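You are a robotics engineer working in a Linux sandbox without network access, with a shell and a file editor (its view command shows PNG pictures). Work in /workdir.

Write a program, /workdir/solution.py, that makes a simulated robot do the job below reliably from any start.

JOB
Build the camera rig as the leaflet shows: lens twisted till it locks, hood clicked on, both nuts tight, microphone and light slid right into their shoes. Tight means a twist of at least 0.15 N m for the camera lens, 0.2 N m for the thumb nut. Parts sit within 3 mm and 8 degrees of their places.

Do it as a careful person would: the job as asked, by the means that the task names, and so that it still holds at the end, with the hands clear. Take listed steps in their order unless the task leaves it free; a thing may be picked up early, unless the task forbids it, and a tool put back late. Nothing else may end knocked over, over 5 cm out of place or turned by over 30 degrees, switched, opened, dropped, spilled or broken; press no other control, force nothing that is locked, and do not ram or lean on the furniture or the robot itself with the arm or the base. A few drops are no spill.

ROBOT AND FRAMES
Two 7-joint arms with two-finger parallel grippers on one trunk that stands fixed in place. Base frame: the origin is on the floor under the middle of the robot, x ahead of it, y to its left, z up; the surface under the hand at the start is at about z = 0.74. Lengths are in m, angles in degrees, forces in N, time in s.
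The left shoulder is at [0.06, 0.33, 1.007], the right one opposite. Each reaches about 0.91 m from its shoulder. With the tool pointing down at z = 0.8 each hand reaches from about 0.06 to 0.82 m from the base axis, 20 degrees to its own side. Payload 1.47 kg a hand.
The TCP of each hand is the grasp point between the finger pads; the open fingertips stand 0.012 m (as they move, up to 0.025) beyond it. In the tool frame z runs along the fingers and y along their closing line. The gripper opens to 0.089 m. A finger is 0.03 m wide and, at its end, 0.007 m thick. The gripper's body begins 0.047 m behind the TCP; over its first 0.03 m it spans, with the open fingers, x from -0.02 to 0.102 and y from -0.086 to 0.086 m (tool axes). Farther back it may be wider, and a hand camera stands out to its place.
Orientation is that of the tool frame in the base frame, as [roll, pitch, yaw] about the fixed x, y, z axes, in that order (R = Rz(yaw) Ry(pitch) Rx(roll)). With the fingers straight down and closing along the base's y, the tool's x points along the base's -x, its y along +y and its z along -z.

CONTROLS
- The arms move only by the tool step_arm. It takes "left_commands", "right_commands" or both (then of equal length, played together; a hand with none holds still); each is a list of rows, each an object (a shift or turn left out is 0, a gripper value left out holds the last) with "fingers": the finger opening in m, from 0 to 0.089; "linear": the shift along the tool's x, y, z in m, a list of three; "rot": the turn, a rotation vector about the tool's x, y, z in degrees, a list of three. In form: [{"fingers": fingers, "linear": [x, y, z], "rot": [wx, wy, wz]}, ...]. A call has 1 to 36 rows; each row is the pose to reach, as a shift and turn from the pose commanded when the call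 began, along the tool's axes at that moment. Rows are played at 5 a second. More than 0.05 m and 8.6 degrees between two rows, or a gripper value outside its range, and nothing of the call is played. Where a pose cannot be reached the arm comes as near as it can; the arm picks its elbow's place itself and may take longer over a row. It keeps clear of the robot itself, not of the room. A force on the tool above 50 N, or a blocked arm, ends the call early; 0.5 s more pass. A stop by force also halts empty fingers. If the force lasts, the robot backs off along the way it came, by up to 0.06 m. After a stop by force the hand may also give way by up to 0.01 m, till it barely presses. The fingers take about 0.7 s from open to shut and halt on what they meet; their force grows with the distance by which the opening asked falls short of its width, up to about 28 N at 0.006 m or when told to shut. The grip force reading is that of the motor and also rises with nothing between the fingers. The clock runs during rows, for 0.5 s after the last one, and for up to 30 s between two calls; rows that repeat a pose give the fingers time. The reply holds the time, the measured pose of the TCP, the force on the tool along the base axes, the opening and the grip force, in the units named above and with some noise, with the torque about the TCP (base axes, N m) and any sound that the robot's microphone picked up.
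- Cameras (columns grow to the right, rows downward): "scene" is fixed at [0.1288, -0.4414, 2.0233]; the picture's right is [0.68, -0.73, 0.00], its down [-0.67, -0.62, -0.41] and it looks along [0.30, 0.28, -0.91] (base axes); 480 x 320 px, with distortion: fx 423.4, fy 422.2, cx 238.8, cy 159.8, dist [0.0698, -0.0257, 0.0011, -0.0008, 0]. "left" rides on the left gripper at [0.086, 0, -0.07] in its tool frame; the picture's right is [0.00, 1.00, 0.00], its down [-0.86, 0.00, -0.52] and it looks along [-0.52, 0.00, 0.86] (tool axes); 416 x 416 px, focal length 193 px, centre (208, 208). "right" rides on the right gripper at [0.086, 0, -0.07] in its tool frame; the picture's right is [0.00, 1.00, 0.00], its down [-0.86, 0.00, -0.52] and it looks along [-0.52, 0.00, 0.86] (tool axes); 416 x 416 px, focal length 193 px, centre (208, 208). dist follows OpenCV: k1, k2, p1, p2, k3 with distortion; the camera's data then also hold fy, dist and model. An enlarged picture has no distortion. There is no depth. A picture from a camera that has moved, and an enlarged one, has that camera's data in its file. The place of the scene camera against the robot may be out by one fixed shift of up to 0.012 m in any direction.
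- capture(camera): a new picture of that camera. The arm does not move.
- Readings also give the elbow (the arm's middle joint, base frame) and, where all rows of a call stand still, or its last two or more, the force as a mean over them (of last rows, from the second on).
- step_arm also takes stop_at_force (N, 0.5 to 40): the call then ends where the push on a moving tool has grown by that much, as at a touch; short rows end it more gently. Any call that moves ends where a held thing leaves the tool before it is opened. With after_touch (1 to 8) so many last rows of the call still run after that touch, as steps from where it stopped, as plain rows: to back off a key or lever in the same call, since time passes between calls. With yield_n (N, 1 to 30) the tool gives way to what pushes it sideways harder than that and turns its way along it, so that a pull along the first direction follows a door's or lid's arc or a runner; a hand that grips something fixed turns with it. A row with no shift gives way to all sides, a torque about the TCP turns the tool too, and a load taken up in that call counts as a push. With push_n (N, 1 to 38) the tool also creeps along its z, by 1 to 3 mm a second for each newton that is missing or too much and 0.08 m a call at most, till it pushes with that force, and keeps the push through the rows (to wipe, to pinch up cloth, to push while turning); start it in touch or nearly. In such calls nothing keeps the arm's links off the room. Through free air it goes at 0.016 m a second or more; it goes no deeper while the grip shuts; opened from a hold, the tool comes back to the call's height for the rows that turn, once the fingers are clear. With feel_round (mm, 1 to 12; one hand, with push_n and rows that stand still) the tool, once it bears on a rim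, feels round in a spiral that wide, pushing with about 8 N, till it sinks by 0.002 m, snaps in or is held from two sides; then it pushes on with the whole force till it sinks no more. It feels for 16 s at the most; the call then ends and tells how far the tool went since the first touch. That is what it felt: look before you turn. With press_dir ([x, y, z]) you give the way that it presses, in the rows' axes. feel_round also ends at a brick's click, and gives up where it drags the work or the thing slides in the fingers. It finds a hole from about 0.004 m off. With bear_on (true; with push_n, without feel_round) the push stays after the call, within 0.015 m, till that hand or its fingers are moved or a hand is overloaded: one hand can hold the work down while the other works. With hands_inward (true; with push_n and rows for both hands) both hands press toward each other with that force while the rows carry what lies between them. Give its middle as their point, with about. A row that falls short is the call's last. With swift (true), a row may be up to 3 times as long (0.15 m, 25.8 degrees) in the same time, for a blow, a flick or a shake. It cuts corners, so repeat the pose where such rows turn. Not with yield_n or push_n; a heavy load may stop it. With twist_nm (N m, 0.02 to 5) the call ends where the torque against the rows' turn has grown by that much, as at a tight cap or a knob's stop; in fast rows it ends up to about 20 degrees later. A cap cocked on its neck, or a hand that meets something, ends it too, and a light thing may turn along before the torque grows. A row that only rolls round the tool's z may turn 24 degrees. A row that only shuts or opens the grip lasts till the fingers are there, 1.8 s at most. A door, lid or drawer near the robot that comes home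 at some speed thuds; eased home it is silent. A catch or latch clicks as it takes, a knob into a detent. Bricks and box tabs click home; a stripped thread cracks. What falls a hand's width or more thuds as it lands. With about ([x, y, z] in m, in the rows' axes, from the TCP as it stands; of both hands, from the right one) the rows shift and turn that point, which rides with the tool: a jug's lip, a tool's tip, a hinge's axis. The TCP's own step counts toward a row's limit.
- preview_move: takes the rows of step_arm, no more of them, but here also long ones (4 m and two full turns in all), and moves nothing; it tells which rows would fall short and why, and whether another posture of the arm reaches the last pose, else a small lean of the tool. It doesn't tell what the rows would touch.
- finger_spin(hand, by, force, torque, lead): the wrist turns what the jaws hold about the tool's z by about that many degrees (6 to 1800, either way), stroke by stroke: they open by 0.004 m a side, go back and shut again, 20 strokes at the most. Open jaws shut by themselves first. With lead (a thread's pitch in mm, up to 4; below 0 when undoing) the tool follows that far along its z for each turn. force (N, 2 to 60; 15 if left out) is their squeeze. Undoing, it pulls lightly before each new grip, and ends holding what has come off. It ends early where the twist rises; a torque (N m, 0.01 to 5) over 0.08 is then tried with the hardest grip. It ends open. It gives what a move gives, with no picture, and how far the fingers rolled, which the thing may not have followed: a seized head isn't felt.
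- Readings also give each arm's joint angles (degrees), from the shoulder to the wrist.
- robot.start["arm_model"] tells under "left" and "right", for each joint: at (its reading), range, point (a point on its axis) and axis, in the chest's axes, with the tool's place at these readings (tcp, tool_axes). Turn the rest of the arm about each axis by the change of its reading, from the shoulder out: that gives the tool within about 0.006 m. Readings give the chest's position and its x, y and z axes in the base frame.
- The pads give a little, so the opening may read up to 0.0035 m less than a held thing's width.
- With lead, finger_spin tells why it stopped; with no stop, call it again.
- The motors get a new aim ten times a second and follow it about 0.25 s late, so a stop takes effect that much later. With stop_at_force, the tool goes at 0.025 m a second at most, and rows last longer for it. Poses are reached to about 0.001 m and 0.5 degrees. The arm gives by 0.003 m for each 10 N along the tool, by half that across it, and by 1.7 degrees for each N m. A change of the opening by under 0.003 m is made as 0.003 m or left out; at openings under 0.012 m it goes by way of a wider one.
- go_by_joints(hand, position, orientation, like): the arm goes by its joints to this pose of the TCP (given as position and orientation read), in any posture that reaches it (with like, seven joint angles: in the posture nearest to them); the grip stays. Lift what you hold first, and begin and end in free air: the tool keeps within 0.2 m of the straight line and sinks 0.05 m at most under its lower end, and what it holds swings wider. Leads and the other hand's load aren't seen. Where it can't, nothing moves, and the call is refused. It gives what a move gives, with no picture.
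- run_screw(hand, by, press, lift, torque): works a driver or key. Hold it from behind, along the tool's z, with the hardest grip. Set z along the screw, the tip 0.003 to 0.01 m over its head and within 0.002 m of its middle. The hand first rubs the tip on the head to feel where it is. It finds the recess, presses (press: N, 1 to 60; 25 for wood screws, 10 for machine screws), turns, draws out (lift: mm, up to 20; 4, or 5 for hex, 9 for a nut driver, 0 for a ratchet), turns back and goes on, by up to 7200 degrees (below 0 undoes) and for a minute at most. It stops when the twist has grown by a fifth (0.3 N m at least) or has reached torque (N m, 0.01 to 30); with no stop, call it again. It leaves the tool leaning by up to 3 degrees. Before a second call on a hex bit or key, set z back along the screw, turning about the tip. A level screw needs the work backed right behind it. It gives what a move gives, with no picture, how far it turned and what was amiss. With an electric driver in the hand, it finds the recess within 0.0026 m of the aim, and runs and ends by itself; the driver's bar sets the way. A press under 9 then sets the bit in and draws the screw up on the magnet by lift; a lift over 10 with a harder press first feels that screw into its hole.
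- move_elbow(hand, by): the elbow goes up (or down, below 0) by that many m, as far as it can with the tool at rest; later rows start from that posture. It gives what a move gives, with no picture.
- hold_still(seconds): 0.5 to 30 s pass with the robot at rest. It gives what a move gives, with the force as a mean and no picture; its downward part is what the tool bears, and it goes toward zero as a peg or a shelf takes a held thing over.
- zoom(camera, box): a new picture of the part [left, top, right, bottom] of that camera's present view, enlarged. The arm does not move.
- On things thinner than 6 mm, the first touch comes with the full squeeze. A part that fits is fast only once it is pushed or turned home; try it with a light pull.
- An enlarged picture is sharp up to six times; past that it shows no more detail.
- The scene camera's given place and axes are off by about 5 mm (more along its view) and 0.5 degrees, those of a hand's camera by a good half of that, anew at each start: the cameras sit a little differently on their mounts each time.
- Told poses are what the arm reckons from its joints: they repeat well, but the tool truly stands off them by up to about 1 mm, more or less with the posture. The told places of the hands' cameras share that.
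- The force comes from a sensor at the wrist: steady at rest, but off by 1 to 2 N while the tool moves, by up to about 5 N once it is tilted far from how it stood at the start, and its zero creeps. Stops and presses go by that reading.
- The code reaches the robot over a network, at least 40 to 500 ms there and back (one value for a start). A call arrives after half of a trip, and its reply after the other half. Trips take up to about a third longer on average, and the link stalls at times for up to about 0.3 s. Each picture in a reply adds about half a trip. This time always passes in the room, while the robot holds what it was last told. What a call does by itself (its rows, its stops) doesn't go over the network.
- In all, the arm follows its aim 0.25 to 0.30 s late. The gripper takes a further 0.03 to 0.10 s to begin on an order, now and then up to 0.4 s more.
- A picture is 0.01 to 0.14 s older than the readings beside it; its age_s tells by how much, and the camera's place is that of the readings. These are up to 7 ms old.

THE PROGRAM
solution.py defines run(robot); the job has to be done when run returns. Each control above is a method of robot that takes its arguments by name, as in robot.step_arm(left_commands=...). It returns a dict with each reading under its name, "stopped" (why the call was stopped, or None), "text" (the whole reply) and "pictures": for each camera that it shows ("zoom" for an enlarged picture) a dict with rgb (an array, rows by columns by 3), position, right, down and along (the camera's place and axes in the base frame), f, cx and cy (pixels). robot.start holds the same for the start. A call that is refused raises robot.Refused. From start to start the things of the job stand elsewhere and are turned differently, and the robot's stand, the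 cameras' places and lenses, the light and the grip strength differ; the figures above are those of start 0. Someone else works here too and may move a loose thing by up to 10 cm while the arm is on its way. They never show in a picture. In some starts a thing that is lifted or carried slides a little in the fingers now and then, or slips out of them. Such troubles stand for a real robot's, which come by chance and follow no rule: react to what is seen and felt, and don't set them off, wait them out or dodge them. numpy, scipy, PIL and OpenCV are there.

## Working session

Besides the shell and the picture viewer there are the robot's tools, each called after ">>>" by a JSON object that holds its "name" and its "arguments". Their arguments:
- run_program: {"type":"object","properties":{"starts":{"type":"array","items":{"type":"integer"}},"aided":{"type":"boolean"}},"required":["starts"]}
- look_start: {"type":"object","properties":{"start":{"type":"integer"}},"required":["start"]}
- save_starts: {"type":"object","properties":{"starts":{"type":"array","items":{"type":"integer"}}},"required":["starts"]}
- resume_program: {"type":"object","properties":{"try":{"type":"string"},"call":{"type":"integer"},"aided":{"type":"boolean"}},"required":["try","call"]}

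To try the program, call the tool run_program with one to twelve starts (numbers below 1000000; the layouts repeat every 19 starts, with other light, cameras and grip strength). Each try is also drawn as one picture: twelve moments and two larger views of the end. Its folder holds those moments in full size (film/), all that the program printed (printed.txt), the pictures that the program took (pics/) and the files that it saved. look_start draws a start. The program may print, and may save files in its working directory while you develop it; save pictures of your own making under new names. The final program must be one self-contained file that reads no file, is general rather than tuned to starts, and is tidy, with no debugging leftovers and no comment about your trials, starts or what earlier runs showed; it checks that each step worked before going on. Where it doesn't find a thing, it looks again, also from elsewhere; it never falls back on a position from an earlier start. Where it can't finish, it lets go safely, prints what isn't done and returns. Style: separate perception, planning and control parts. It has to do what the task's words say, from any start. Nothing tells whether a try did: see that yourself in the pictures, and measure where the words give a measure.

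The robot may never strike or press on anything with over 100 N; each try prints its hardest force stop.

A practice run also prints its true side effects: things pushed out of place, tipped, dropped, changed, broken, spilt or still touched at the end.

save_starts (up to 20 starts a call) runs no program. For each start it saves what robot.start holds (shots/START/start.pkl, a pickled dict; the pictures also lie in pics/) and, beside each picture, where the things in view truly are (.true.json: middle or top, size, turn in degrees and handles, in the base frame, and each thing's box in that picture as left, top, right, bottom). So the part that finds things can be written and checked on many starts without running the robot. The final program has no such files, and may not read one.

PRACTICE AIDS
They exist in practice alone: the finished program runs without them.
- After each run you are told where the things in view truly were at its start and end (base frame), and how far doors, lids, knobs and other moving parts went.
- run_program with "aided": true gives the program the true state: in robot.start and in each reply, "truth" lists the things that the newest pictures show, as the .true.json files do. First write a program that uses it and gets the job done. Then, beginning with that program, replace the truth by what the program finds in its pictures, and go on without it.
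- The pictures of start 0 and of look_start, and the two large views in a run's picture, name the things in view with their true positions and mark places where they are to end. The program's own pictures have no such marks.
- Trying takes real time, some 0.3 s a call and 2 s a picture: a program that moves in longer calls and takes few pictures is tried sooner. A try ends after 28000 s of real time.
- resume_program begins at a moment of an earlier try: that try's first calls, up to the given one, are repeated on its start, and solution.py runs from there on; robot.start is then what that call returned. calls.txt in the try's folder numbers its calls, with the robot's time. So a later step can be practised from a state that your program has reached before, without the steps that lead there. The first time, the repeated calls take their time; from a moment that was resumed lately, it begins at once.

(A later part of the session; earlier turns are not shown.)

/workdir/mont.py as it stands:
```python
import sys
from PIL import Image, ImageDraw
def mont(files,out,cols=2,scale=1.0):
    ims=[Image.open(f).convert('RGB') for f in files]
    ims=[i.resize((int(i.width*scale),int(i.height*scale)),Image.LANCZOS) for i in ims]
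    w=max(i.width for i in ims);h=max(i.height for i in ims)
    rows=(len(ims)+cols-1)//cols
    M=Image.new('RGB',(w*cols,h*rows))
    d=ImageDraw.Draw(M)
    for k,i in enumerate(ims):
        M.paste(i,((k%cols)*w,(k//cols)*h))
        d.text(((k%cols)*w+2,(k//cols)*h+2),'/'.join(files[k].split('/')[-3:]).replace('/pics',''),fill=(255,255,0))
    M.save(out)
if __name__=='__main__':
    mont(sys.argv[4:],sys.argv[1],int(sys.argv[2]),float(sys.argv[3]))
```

```bash
cd /workdir; ls runs/004_start0; head -30 runs/004_start0/printed.txt; python3 - <<'EOF'
import pickle
from PIL import Image
S=pickle.load(open('runs/004_start0/shots.pkl','rb'))
L=[s for s in S if s['tag']=='leaf']
M=Image.new('RGB',(416*4,416*3))
for k,s in enumerate(L): M.paste(Image.fromarray(s['rgb']),(416*(k%4),416*(k//4)))
M.rotate(180).save('pics/m.png')
O=[s for s in S if s['tag']!='leaf']
for j in range(3):
    M=Image.new('RGB',(416*4,416*3))
    for k,s in enumerate(O[11*j:11*j+11]): M.paste(Image.fromarray(s['rgb']),(416*(k%4),416*(k//4)))
    M.save(f'pics/m{j}.png')
EOF
```

```text
calls.txt
film
film.png
pics
printed.txt
shots.pkl
solution.py
move left [0.35 0.35 1.08] err [-0.5 -0.4  0.2] [-0.   0.1  0.1] None [] [27.0, -40.0, -20.7, 130.1, -13.1, 88.2, -168.6] 1.48
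move right [ 0.7 -0.2  1. ] err [ 0.1  0.5 -0.6] [-0.1   0.1   0.18] None [] [31.4, 30.8, -27.1, 75.7, 13.0, 66.9, -175.5] 1.35
move right [ 0.5189 -0.14    0.9214] err [0.1 0.  0.4] [-0.  -0.1 -0.3] None [] [44.4, 8.3, -22.8, 115.3, 3.8, 56.9, -160.0] 1.40
move right [ 0.347  -0.078   0.9314] err [-0.2 -0.7 -0.5] [ 0.  -0.3  0.1] None [] [56.0, -15.1, -14.0, 138.5, -4.6, 56.1, -135.1] 1.04
move right [ 0.393  -0.419   0.9264] err [-0.  -0.2 -0.2] [-0.   0.1  0.2] None [] [39.2, -33.8, -49.6, 143.8, -28.4, 62.8, -171.4] 2.00
move right [ 0.6789 -0.218   0.9234] err [ 0.9  0.  -1.3] [ 0.   0.2 -0.2] None [] [156.3, -45.3, -127.1, 75.6, -35.7, 76.2, -150.8] 1.37
move right [0.6409 0.041  0.9384] err [  9.5 -62.5  -3.7] [ 0.3  0.1 -0.2] None [] [175.1, -70.6, -91.8, 55.9, -72.6, 99.2, -127.7] 1.03
move right [0.378  0.054  0.9194] err [-0.6 -0.7 -0.7] [-0.2 -0.2  0.3] None [] [161.3, -67.8, -80.0, 109.8, -66.0, 91.5, -87.0] 1.10
move right [ 0.4369 -0.338   0.9314] err [-1.1 -0.1  0.2] [-0.1  0.1 -0.1] None [] [97.6, -86.6, -62.7, 131.9, -68.5, 107.6, -126.2] 1.21
move right [ 0.5519 -0.397   0.9354] err [ 0.1 -0.2 -0.3] [-0.2  0.1 -0.1] None [] [108.1, -82.5, -69.3, 107.5, -76.2, 107.4, -140.9] 0.93
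move right [ 0.376  -0.186   0.9254] err [-0.6  0.7  1.4] [ 0.3 -0.2  0.3] None [] [114.9, -81.1, -62.8, 138.5, -63.5, 100.3, -102.2] 1.67
move right [ 0.3429 -0.28    0.9124] err [-0.3 -0.2  0.1] [ 0.1  0.1 -0.1] None [] [94.9, -91.4, -58.7, 149.2, -62.9, 106.7, -112.1] 0.77
move right [0.444  0.06   0.9084] err [ 1.4  0.  -1.3] [ 0.   0.1 -0.1] None [] [165.2, -70.5, -83.9, 98.4, -69.7, 93.0, -94.6] 1.22
move right [ 0.572  -0.087   0.9214] err [ 0.1 -0.5  0.7] [-0.1 -0.   0.1] None [] [148.5, -63.4, -89.4, 92.9, -63.4, 89.3, -28.7] 1.83
move right [ 0.4    -0.0249  0.9314] err [-0.6  1.  -0.7] [-0.1 -0.2 -0.2] None [] [143.7, -59.8, -77.8, 118.5, -58.1, 85.5, -5.7] 1.34
move right [ 0.446  -0.366   0.9264] err [ 0.4 -0.6 -0.1] [-0.  -0.1 -0.2] None [] [90.8, -78.7, -66.6, 131.0, -65.9, 99.5, -43.6] 1.65
move right [ 0.732  -0.1649  0.9234] err [-0.6  1.5 -1.1] [0.1 0.4 0.3] None [] [172.2, -72.5, -95.9, 39.2, -74.0, 100.1, -58.4] 1.27
move right [0.694  0.0941 0.9384] err [  30.6 -224.4  -14.3] [-0.1 -0.   0.3] None [] [175.7, -72.3, -96.3, 38.1, -74.1, 100.0, -56.1] 0.71
move right [0.431  0.107  0.9194] err [ 1.2 -1.2  1.1] [ 0.1  0.  -0. ] None [] [174.3, -70.3, -84.3, 90.9, -70.2, 95.0, -3.0] 1.73
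move right [ 0.49   -0.285   0.9314] err [-0.9 -0.2 -1.8] [0.2 0.1 0. ] None [] [110.7, -81.9, -67.7, 121.9, -70.7, 103.9, -33.4] 1.30
move right [ 0.605  -0.344   0.9354] err [ 0.6 -0.   0.5] [-0.   0.1  0.1] None [] [121.1, -78.7, -73.8, 95.9, -76.6, 104.7, -49.7] 0.78
move right [ 0.429  -0.1329  0.9254] err [ 0.1  0.5 -0.8] [-0.2 -0.1  0.1] None [] [128.8, -77.0, -69.4, 125.3, -67.5, 98.8, -11.9] 1.33
move right [ 0.396  -0.227   0.9124] err [-0.7  0.6 -0.5] [ 0.2 -0.5 -0.3] None [] [109.0, -84.9, -64.5, 139.1, -67.4, 102.0, -18.0] 0.83
move right [0.497  0.1131 0.9084] err [ 0.   0.1 -0.7] [ 0.   0.1 -0. ] None [] [68.7, 36.8, -32.5, 80.9, 20.3, 68.2, -56.2] 2.28
move right [ 0.625  -0.14    0.9214] err [ 1.  -0.2  0.2] [ 0.2  0.3 -0.1] None [] [57.5, 38.1, -53.2, 86.9, 31.7, 71.2, -0.2] 1.86
move right [ 0.4531 -0.078   0.9314] err [-1.  -0.3 -1.1] [ 0.  -0.2  0.1] None [] [105.8, 5.2, -74.5, 121.5, 5.8, 57.1, 28.2] 1.01
move right [ 0.499  -0.419   0.9264] err [ 0.8 -0.4  1.7] [-0.3  0.1  0.1] None [] [80.4, -28.0, -83.7, 123.6, -31.7, 63.7, 12.7] 1.49
move right [ 0.785  -0.218   0.9234] err [-29.2 -20.6   0.2] [ 0.1  0.  -0. ] None [] [175.9, -67.1, -128.5, 27.9, -46.2, 94.3, 17.4] 1.62
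move right [0.747  0.041  0.9384] err [   6.6 -256.6  -14.4] [ 0.2 -0.2  0. ] None [] [176.1, -70.7, -110.7, 26.6, -63.1, 98.1, 21.2] 1.01
move right [0.484  0.054  0.9194] err [ 0.5  0.6 -1. ] [-0.  -0.3 -0.1] None [] [166.6, -58.4, -94.9, 92.2, -58.7, 84.7, 76.1] 1.53
```

View /workdir/pics/m.png

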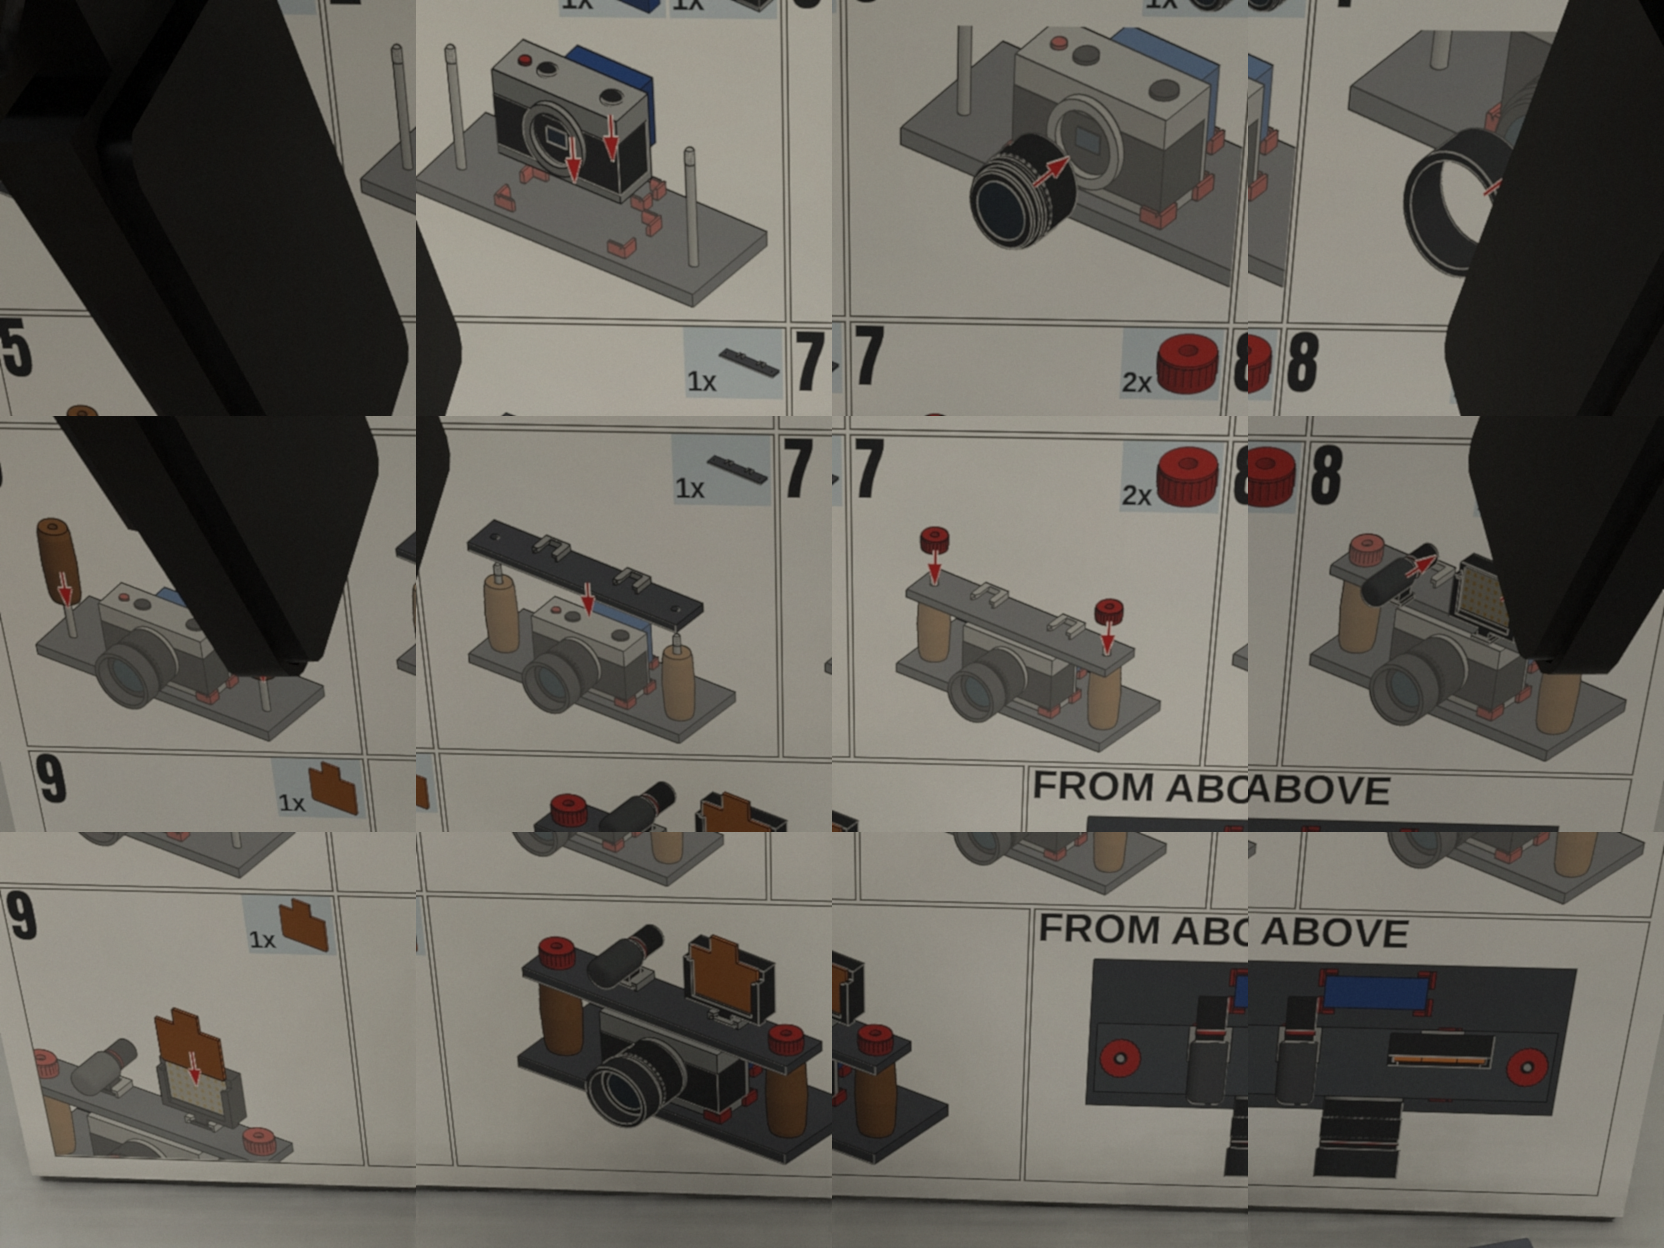

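View /workdir/pics/m0.png

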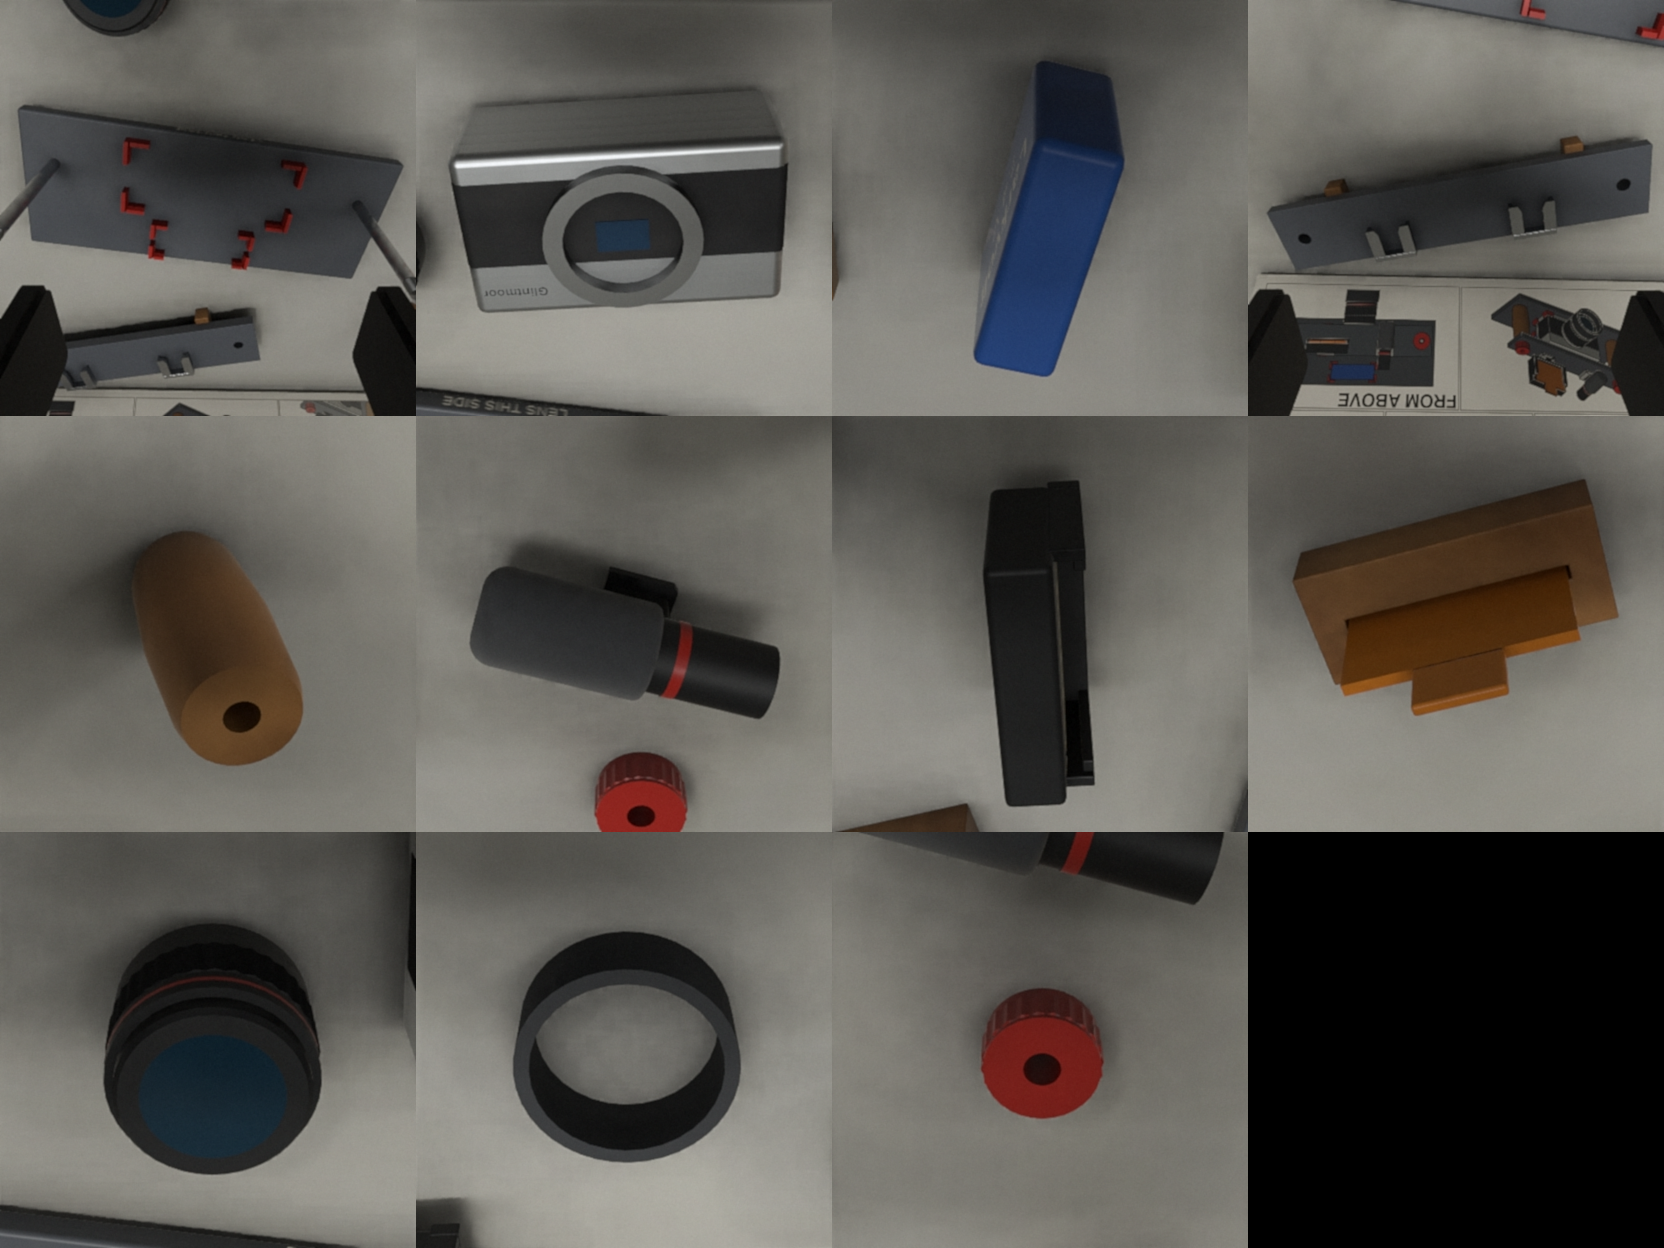

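```bash
cd /workdir; python3 - <<'EOF'
import pickle,numpy as np
from PIL import Image
S=pickle.load(open('runs/004_start0/shots.pkl','rb'))
O=[s for s in S if s['tag']!='leaf']
sel=[11,12,13,16,17,18,19,22,23,27,28,29]
M=Image.new('RGB',(416*4,416*3))
for k,i in enumerate(sel):
    im=(255*(O[i]['rgb']/255.)**0.6).astype(np.uint8)
    M.paste(Image.fromarray(im),(416*(k%4),416*(k//4)))
M.save('pics/m.png')
EOF
```

```text
(no output)
```

View /workdir/pics/m.png

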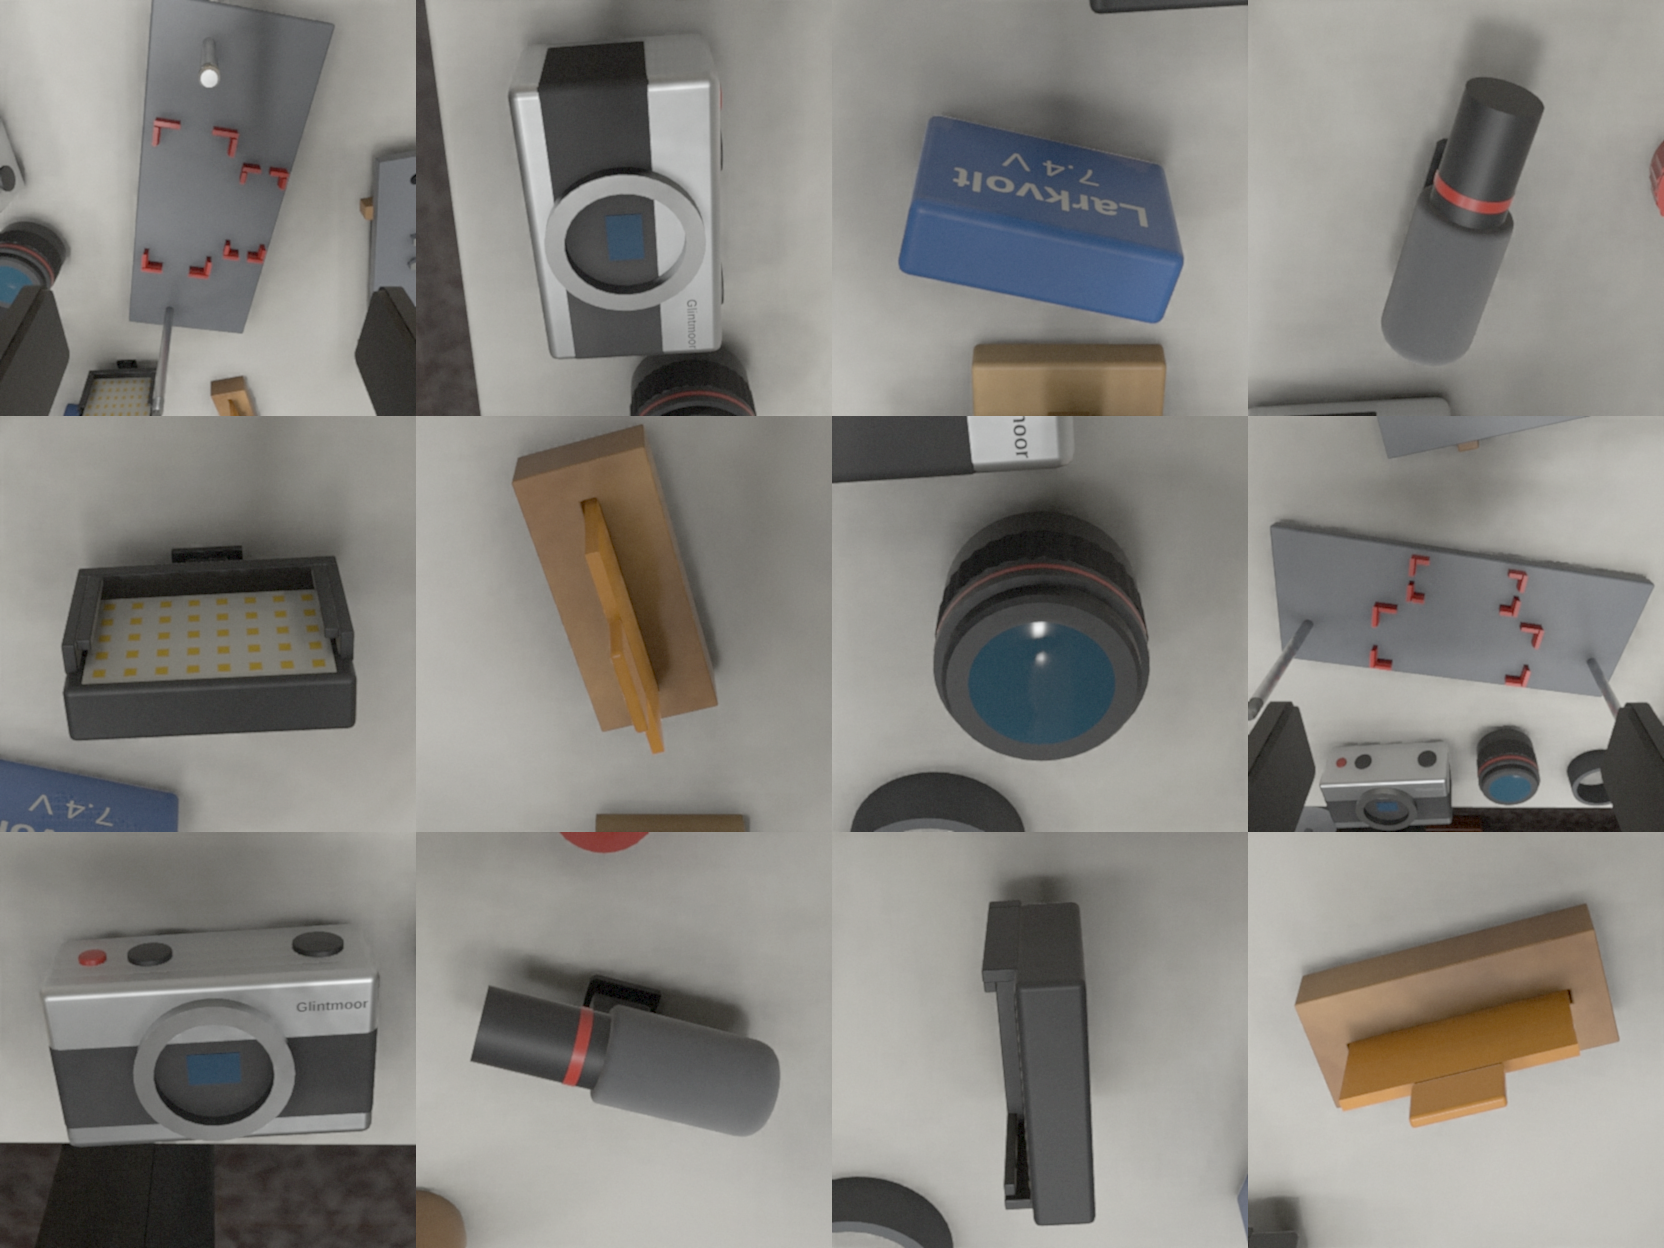

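```bash
cd /workdir; python3 - <<'EOF'
import pickle,numpy as np,json
np.set_printoptions(precision=4,suppress=True,linewidth=200)
for s in range(19):
    S=pickle.load(open(f'shots/{s}/start.pkl','rb'))
    m=S['arm_model']
    pc=S['pictures']
    def rel(h):
        from scipy.spatial.transform import Rotation as Rot
        R=Rot.from_euler('xyz',S[h+'_orientation'],degrees=True).as_matrix()
        return R.T@(np.array(pc[h]['position'])-S[h+'_position']), R.T@np.array(pc[h]['along']),pc[h]['f']
    print(s,S['chest position'],S['chest axes'][0],m['left']['point'][0],m['right']['point'][0],S['left_position'],S['right_position'],S['right_orientation'],*rel('right'),np.array(pc['scene']['position']))
print(S.keys()); print(pc['left'].keys())
EOF
```

```text
0 [0.0001, 0.0, 1.007] [1.0, 0.0004, 0.0] [0.06, 0.33, 0.0] [0.06, -0.33, 0.0] [0.3866, 0.0635, 1.0833] [0.4255, -0.2918, 1.0492] [-180.0, -0.1, 180.0] [ 0.0859  0.0003 -0.0695] [-0.5171  0.0005  0.856 ] 193.0 [ 0.1288 -0.4414  2.0233]
1 [-0.0, 0.0001, 1.0069] [1.0, 0.0, 0.0] [0.06, 0.33, 0.0] [0.06, -0.33, 0.0] [0.3757, 0.111, 1.0962] [0.357, -0.1602, 1.0924] [179.9, 0.0, -180.0] [ 0.0863  0.0004 -0.0696] [-0.5188  0.0009  0.8549] 193.0 [ 0.2251 -0.7743  1.3565]
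2 [0.0001, 0.0, 1.007] [1.0, 0.0004, 0.0] [0.06, 0.33, 0.0] [0.06, -0.33, 0.0] [0.427, 0.1785, 1.0809] [0.4274, -0.1777, 1.0618] [180.0, 0.1, 180.0] [ 0.0864 -0.0003 -0.0698] [-0.5167  0.0003  0.8562] 193.0 [ 0.1597 -0.946   1.6045]
3 [-0.0001, -0.0001, 1.0071] [1.0, 0.0004, 0.0] [0.06, 0.33, 0.0] [0.06, -0.33, 0.0] [0.4382, 0.15, 1.051] [0.4295, -0.1731, 1.0465] [179.9, 0.1, -180.0] [ 0.0867 -0.0005 -0.0696] [-0.5157  0.0001  0.8568] 193.0 [ 0.4071 -0.7344  1.4794]
4 [-0.0, 0.0001, 1.007] [1.0, 0.0004, 0.0] [0.06, 0.33, 0.0] [0.06, -0.33, 0.0] [0.3731, 0.1192, 1.0947] [0.4129, -0.2096, 1.0916] [180.0, 0.0, -180.0] [ 0.0864 -0.0005 -0.0699] [-0.5184 -0.0004  0.8551] 193.0 [ 0.0623 -1.0051  1.6414]
5 [0.0001, -0.0001, 1.007] [1.0, 0.0, 0.0] [0.06, 0.33, 0.0] [0.06, -0.33, 0.0] [0.3626, 0.1471, 1.0845] [0.5429, -0.3033, 1.0223] [-180.0, 0.0, -180.0] [ 0.087  -0.0005 -0.0699] [-0.5181  0.0004  0.8553] 193.0 [0.2459 0.8776 1.6011]
6 [0.0002, 0.0001, 1.007] [1.0, 0.0, 0.0] [0.06, 0.33, 0.0] [0.06, -0.33, 0.0] [0.4334, 0.1628, 1.0393] [0.3626, -0.1482, 1.0905] [180.0, 0.0, -180.0] [ 0.0868 -0.0005 -0.0695] [-0.5171  0.0008  0.8559] 193.0 [ 0.1603 -0.9033  1.7551]
7 [0.0, 0.0, 1.007] [1.0, 0.0004, 0.0] [0.06, 0.33, 0.0] [0.06, -0.33, 0.0] [0.3776, 0.1031, 1.0619] [0.3639, -0.1454, 1.0871] [-179.9, -0.1, -180.0] [ 0.0863  0.0007 -0.0698] [-0.518  -0.0011  0.8554] 193.0 [ 0.1682 -1.099   1.5297]
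8 [-0.0002, 0.0, 1.0069] [1.0, 0.0004, 0.0] [0.06, 0.33, 0.0] [0.06, -0.33, 0.0] [0.3718, 0.1239, 1.0694] [0.4415, -0.2287, 1.0799] [-180.0, 0.0, -180.0] [ 0.0865  0.0004 -0.0695] [-0.516  -0.0006  0.8566] 193.0 [ 0.3759 -0.8341  1.3699]
9 [0.0001, -0.0001, 1.0072] [1.0, 0.0, 0.0] [0.06, 0.33, 0.0] [0.06, -0.33, 0.0] [0.4579, 0.0672, 1.0295] [0.4187, -0.3704, 1.0143] [180.0, 0.0, 179.8] [ 0.0871 -0.0004 -0.0698] [-0.516  -0.0008  0.8566] 193.0 [-0.2685 -1.2694  1.929 ]
10 [0.0001, 0.0001, 1.007] [1.0, 0.0004, 0.0] [0.06, 0.33, 0.0] [0.06, -0.33, 0.0] [0.3637, 0.1451, 1.105] [0.4097, -0.2158, 1.0304] [-180.0, 0.0, -180.0] [ 0.0866 -0.0006 -0.0698] [-0.5169  0.      0.8561] 193.0 [0.3606 0.6337 1.3914]
11 [-0.0002, -0.0002, 1.0069] [1.0, 0.0004, 0.0] [0.06, 0.33, 0.0] [0.06, -0.33, 0.0] [0.4596, 0.054, 1.0021] [0.4368, -0.2634, 1.0597] [179.9, -0.1, -180.0] [ 0.0861 -0.0005 -0.0701] [-0.5163 -0.0001  0.8565] 193.0 [ 0.39   -0.9057  1.3932]
12 [0.0, -0.0, 1.0069] [1.0, 0.0004, 0.0] [0.06, 0.33, 0.0] [0.06, -0.33, 0.0] [0.324, 0.2194, 1.1324] [0.4576, -0.0718, 1.0423] [-180.0, 0.1, 179.9] [ 0.0859 -0.0003 -0.0698] [-0.5169 -0.0017  0.856 ] 193.0 [0.4199 0.513  1.619 ]
13 [-0.0002, -0.0001, 1.007] [1.0, 0.0004, 0.0] [0.06, 0.33, 0.0] [0.06, -0.33, 0.0] [0.3647, 0.1422, 1.1115] [0.4335, -0.1624, 1.0602] [-180.0, 0.1, 179.9] [ 0.086   0.0005 -0.0694] [-0.5185 -0.0014  0.8551] 193.0 [0.3955 0.5467 1.3912]
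14 [0.0, 0.0001, 1.0069] [1.0, 0.0004, 0.0] [0.06, 0.33, 0.0] [0.06, -0.33, 0.0] [0.363, 0.1463, 1.1087] [0.4169, -0.2008, 1.0901] [180.0, 0.0, -179.9] [ 0.0859  0.0005 -0.0697] [-0.5183 -0.0014  0.8552] 193.0 [ 0.1978 -0.752   1.4181]
15 [-0.0002, 0.0, 1.007] [1.0, 0.0004, 0.0] [0.06, 0.33, 0.0] [0.06, -0.33, 0.0] [0.3734, 0.1175, 1.1189] [0.4047, -0.2247, 1.0856] [180.0, -0.1, -180.0] [ 0.0865 -0.0006 -0.0698] [-0.5176 -0.      0.8556] 193.0 [ 0.2651 -0.7579  1.5272]
16 [-0.0, 0.0, 1.0069] [1.0, 0.0004, 0.0] [0.06, 0.33, 0.0] [0.06, -0.33, 0.0] [0.3886, 0.0473, 1.0942] [0.4306, -0.2956, 1.0254] [179.9, 0.1, 179.9] [ 0.0861  0.0008 -0.0696] [-0.5171 -0.0003  0.8559] 193.0 [ 0.3197 -0.7894  1.5118]
17 [0.0001, -0.0001, 1.0069] [1.0, 0.0004, 0.0] [0.06, 0.33, 0.0] [0.06, -0.33, 0.0] [0.3722, 0.1225, 1.1306] [0.3648, -0.1426, 1.0835] [-180.0, 0.0, -180.0] [ 0.0869  0.0002 -0.0698] [-0.5178 -0.0012  0.8556] 193.0 [ 0.3085 -0.6896  1.5516]
18 [0.0002, 0.0001, 1.0069] [1.0, 0.0, 0.0] [0.06, 0.33, 0.0] [0.06, -0.33, 0.0] [0.3344, 0.2042, 1.1178] [0.378, -0.1026, 1.0951] [179.8, 0.0, 179.9] [ 0.0858  0.0003 -0.0697] [-0.5164  0.0013  0.8564] 193.0 [ 0.4197 -0.6021  1.5764]
dict_keys(['stopped', 'text', 't', 'left_position', 'left_orientation', 'left_force', 'left_ft_torque', 'left_finger_gap', 'left_gripper_force', 'left_joint angles', 'left_elbow', 'right_position', 'right_orientation', 'right_force', 'right_ft_torque', 'right_finger_gap', 'right_gripper_force', 'right_joint angles', 'right_elbow', 'chest position', 'chest axes', 'pictures', 'arm_model'])
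dict_keys(['position', 'right', 'down', 'along', 'f', 'cx', 'cy', 'age_s', 'rgb'])
```

>>> {"name": "look_start", "arguments": {"start": 2}}

```text
t: 0.0
left_position: [0.427, 0.1785, 1.0809]
left_orientation: [180.0, 0.0, -180.0]
left_force: [0.0, 0.0, 0.0]
left_ft_torque: [0.0, 0.0, 0.0]
left_finger_gap: 0.0888
left_gripper_force: 0.0
left_joint angles: [38.8, -16.3, -13.9, 114.5, -3.9, 81.4, -154.0]
left_elbow: [0.0418, 0.3608, 1.3029]
right_position: [0.4274, -0.1777, 1.0618]
right_orientation: [180.0, 0.1, 180.0]
right_force: [0.0, 0.0, 0.0]
right_ft_torque: [0.0, 0.0, 0.0]
right_finger_gap: 0.0888
right_gripper_force: 0.1
right_joint angles: [83.4, -26.9, -48.8, 117.0, -20.2, 81.9, -139.2]
right_elbow: [0.088, -0.4359, 1.2841]
chest position: [0.0001, 0.0, 1.007]
chest axes: [[1.0, 0.0004, 0.0], [-0.0004, 1.0, 0.0], [0.0, 0.0, 1.0]]
pictures: runs/005_start2/pics/000_scene.png, runs/005_start2/pics/000_right.png, runs/005_start2/pics/000_left.png
```

```bash
cd /workdir; python3 mont.py pics/m.png 3 1.35 shots/{2,5,9,16,18,11}/pics/000_right.png; python3 - <<'EOF'
import pickle,numpy as np,json
np.set_printoptions(precision=4,suppress=True,linewidth=200)
# zero-configuration geometry
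from scipy.spatial.transform import Rotation as Rot
for h in ('left','right'):
  Z=[]
  for s in range(19):
    m=pickle.load(open(f'shots/{s}/start.pkl','rb'))['arm_model'][h]
    P=np.array(m['point']+[m['tcp']],float);A=np.array(m['axis']+m['tool_axes'],float)
    for j in range(7):
        R=Rot.from_rotvec(-np.radians(m['at'][j])*A[j]/np.linalg.norm(A[j])).as_matrix()
        P[j+1:]=(P[j+1:]-P[j])@R.T+P[j]; A[j+1:]=A[j+1:]@R.T
    Z.append(np.vstack([P,A]))
  print(h);print(np.hstack([np.mean(Z,0),np.std(Z,0)]))
EOF
```

```text
left
[[ 0.06    0.33    0.      0.      0.      0.    ]
 [ 0.06    0.33    0.      0.      0.      0.    ]
 [ 0.06    0.33    0.293   0.      0.      0.    ]
 [ 0.1125  0.33    0.293   0.      0.      0.    ]
 [ 0.035   0.33    0.6355  0.0001  0.      0.0001]
 [ 0.035   0.33    0.6355  0.0001  0.      0.0001]
 [-0.041   0.33    0.7325  0.0001  0.      0.0001]
 [-0.041   0.33    0.8823  0.0001  0.0001  0.0001]
 [ 0.      0.     -1.      0.      0.      0.    ]
 [-0.      1.      0.      0.0001  0.      0.    ]
 [-0.      0.     -1.      0.0001  0.      0.    ]
 [-0.      1.     -0.      0.0001  0.      0.    ]
 [-0.     -0.     -1.      0.0001  0.0001  0.    ]
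 [ 0.      1.     -0.      0.0001  0.      0.0001]
 [ 0.     -0.     -1.      0.0001  0.0001  0.    ]
 [-1.      0.     -0.      0.      0.0001  0.0001]
 [-0.     -1.      0.      0.0001  0.      0.0001]
 [-0.      0.      1.      0.0001  0.0001  0.    ]]
right
[[ 0.06   -0.33    0.      0.      0.      0.    ]
 [ 0.06   -0.33    0.      0.      0.      0.    ]
 [ 0.06   -0.33    0.293   0.      0.      0.    ]
 [ 0.1125 -0.33    0.293   0.      0.      0.    ]
 [ 0.035  -0.33    0.6355  0.0001  0.      0.    ]
 [ 0.035  -0.33    0.6355  0.0001  0.      0.    ]
 [-0.041  -0.33    0.7325  0.0001  0.      0.0001]
 [-0.041  -0.33    0.8823  0.0001  0.0001  0.0001]
 [ 0.      0.      1.      0.      0.      0.    ]
 [ 0.      1.      0.      0.0001  0.      0.    ]
 [ 0.      0.      1.      0.0001  0.      0.    ]
 [-0.      1.      0.      0.0001  0.      0.    ]
 [ 0.     -0.      1.      0.0001  0.0001  0.    ]
 [ 0.      1.      0.      0.0001  0.      0.0001]
 [ 0.     -0.      1.      0.0001  0.0001  0.    ]
 [-1.      0.      0.      0.      0.0001  0.0001]
 [-0.     -1.     -0.      0.0001  0.      0.0001]
 [ 0.     -0.      1.      0.0001  0.0001  0.    ]]
```

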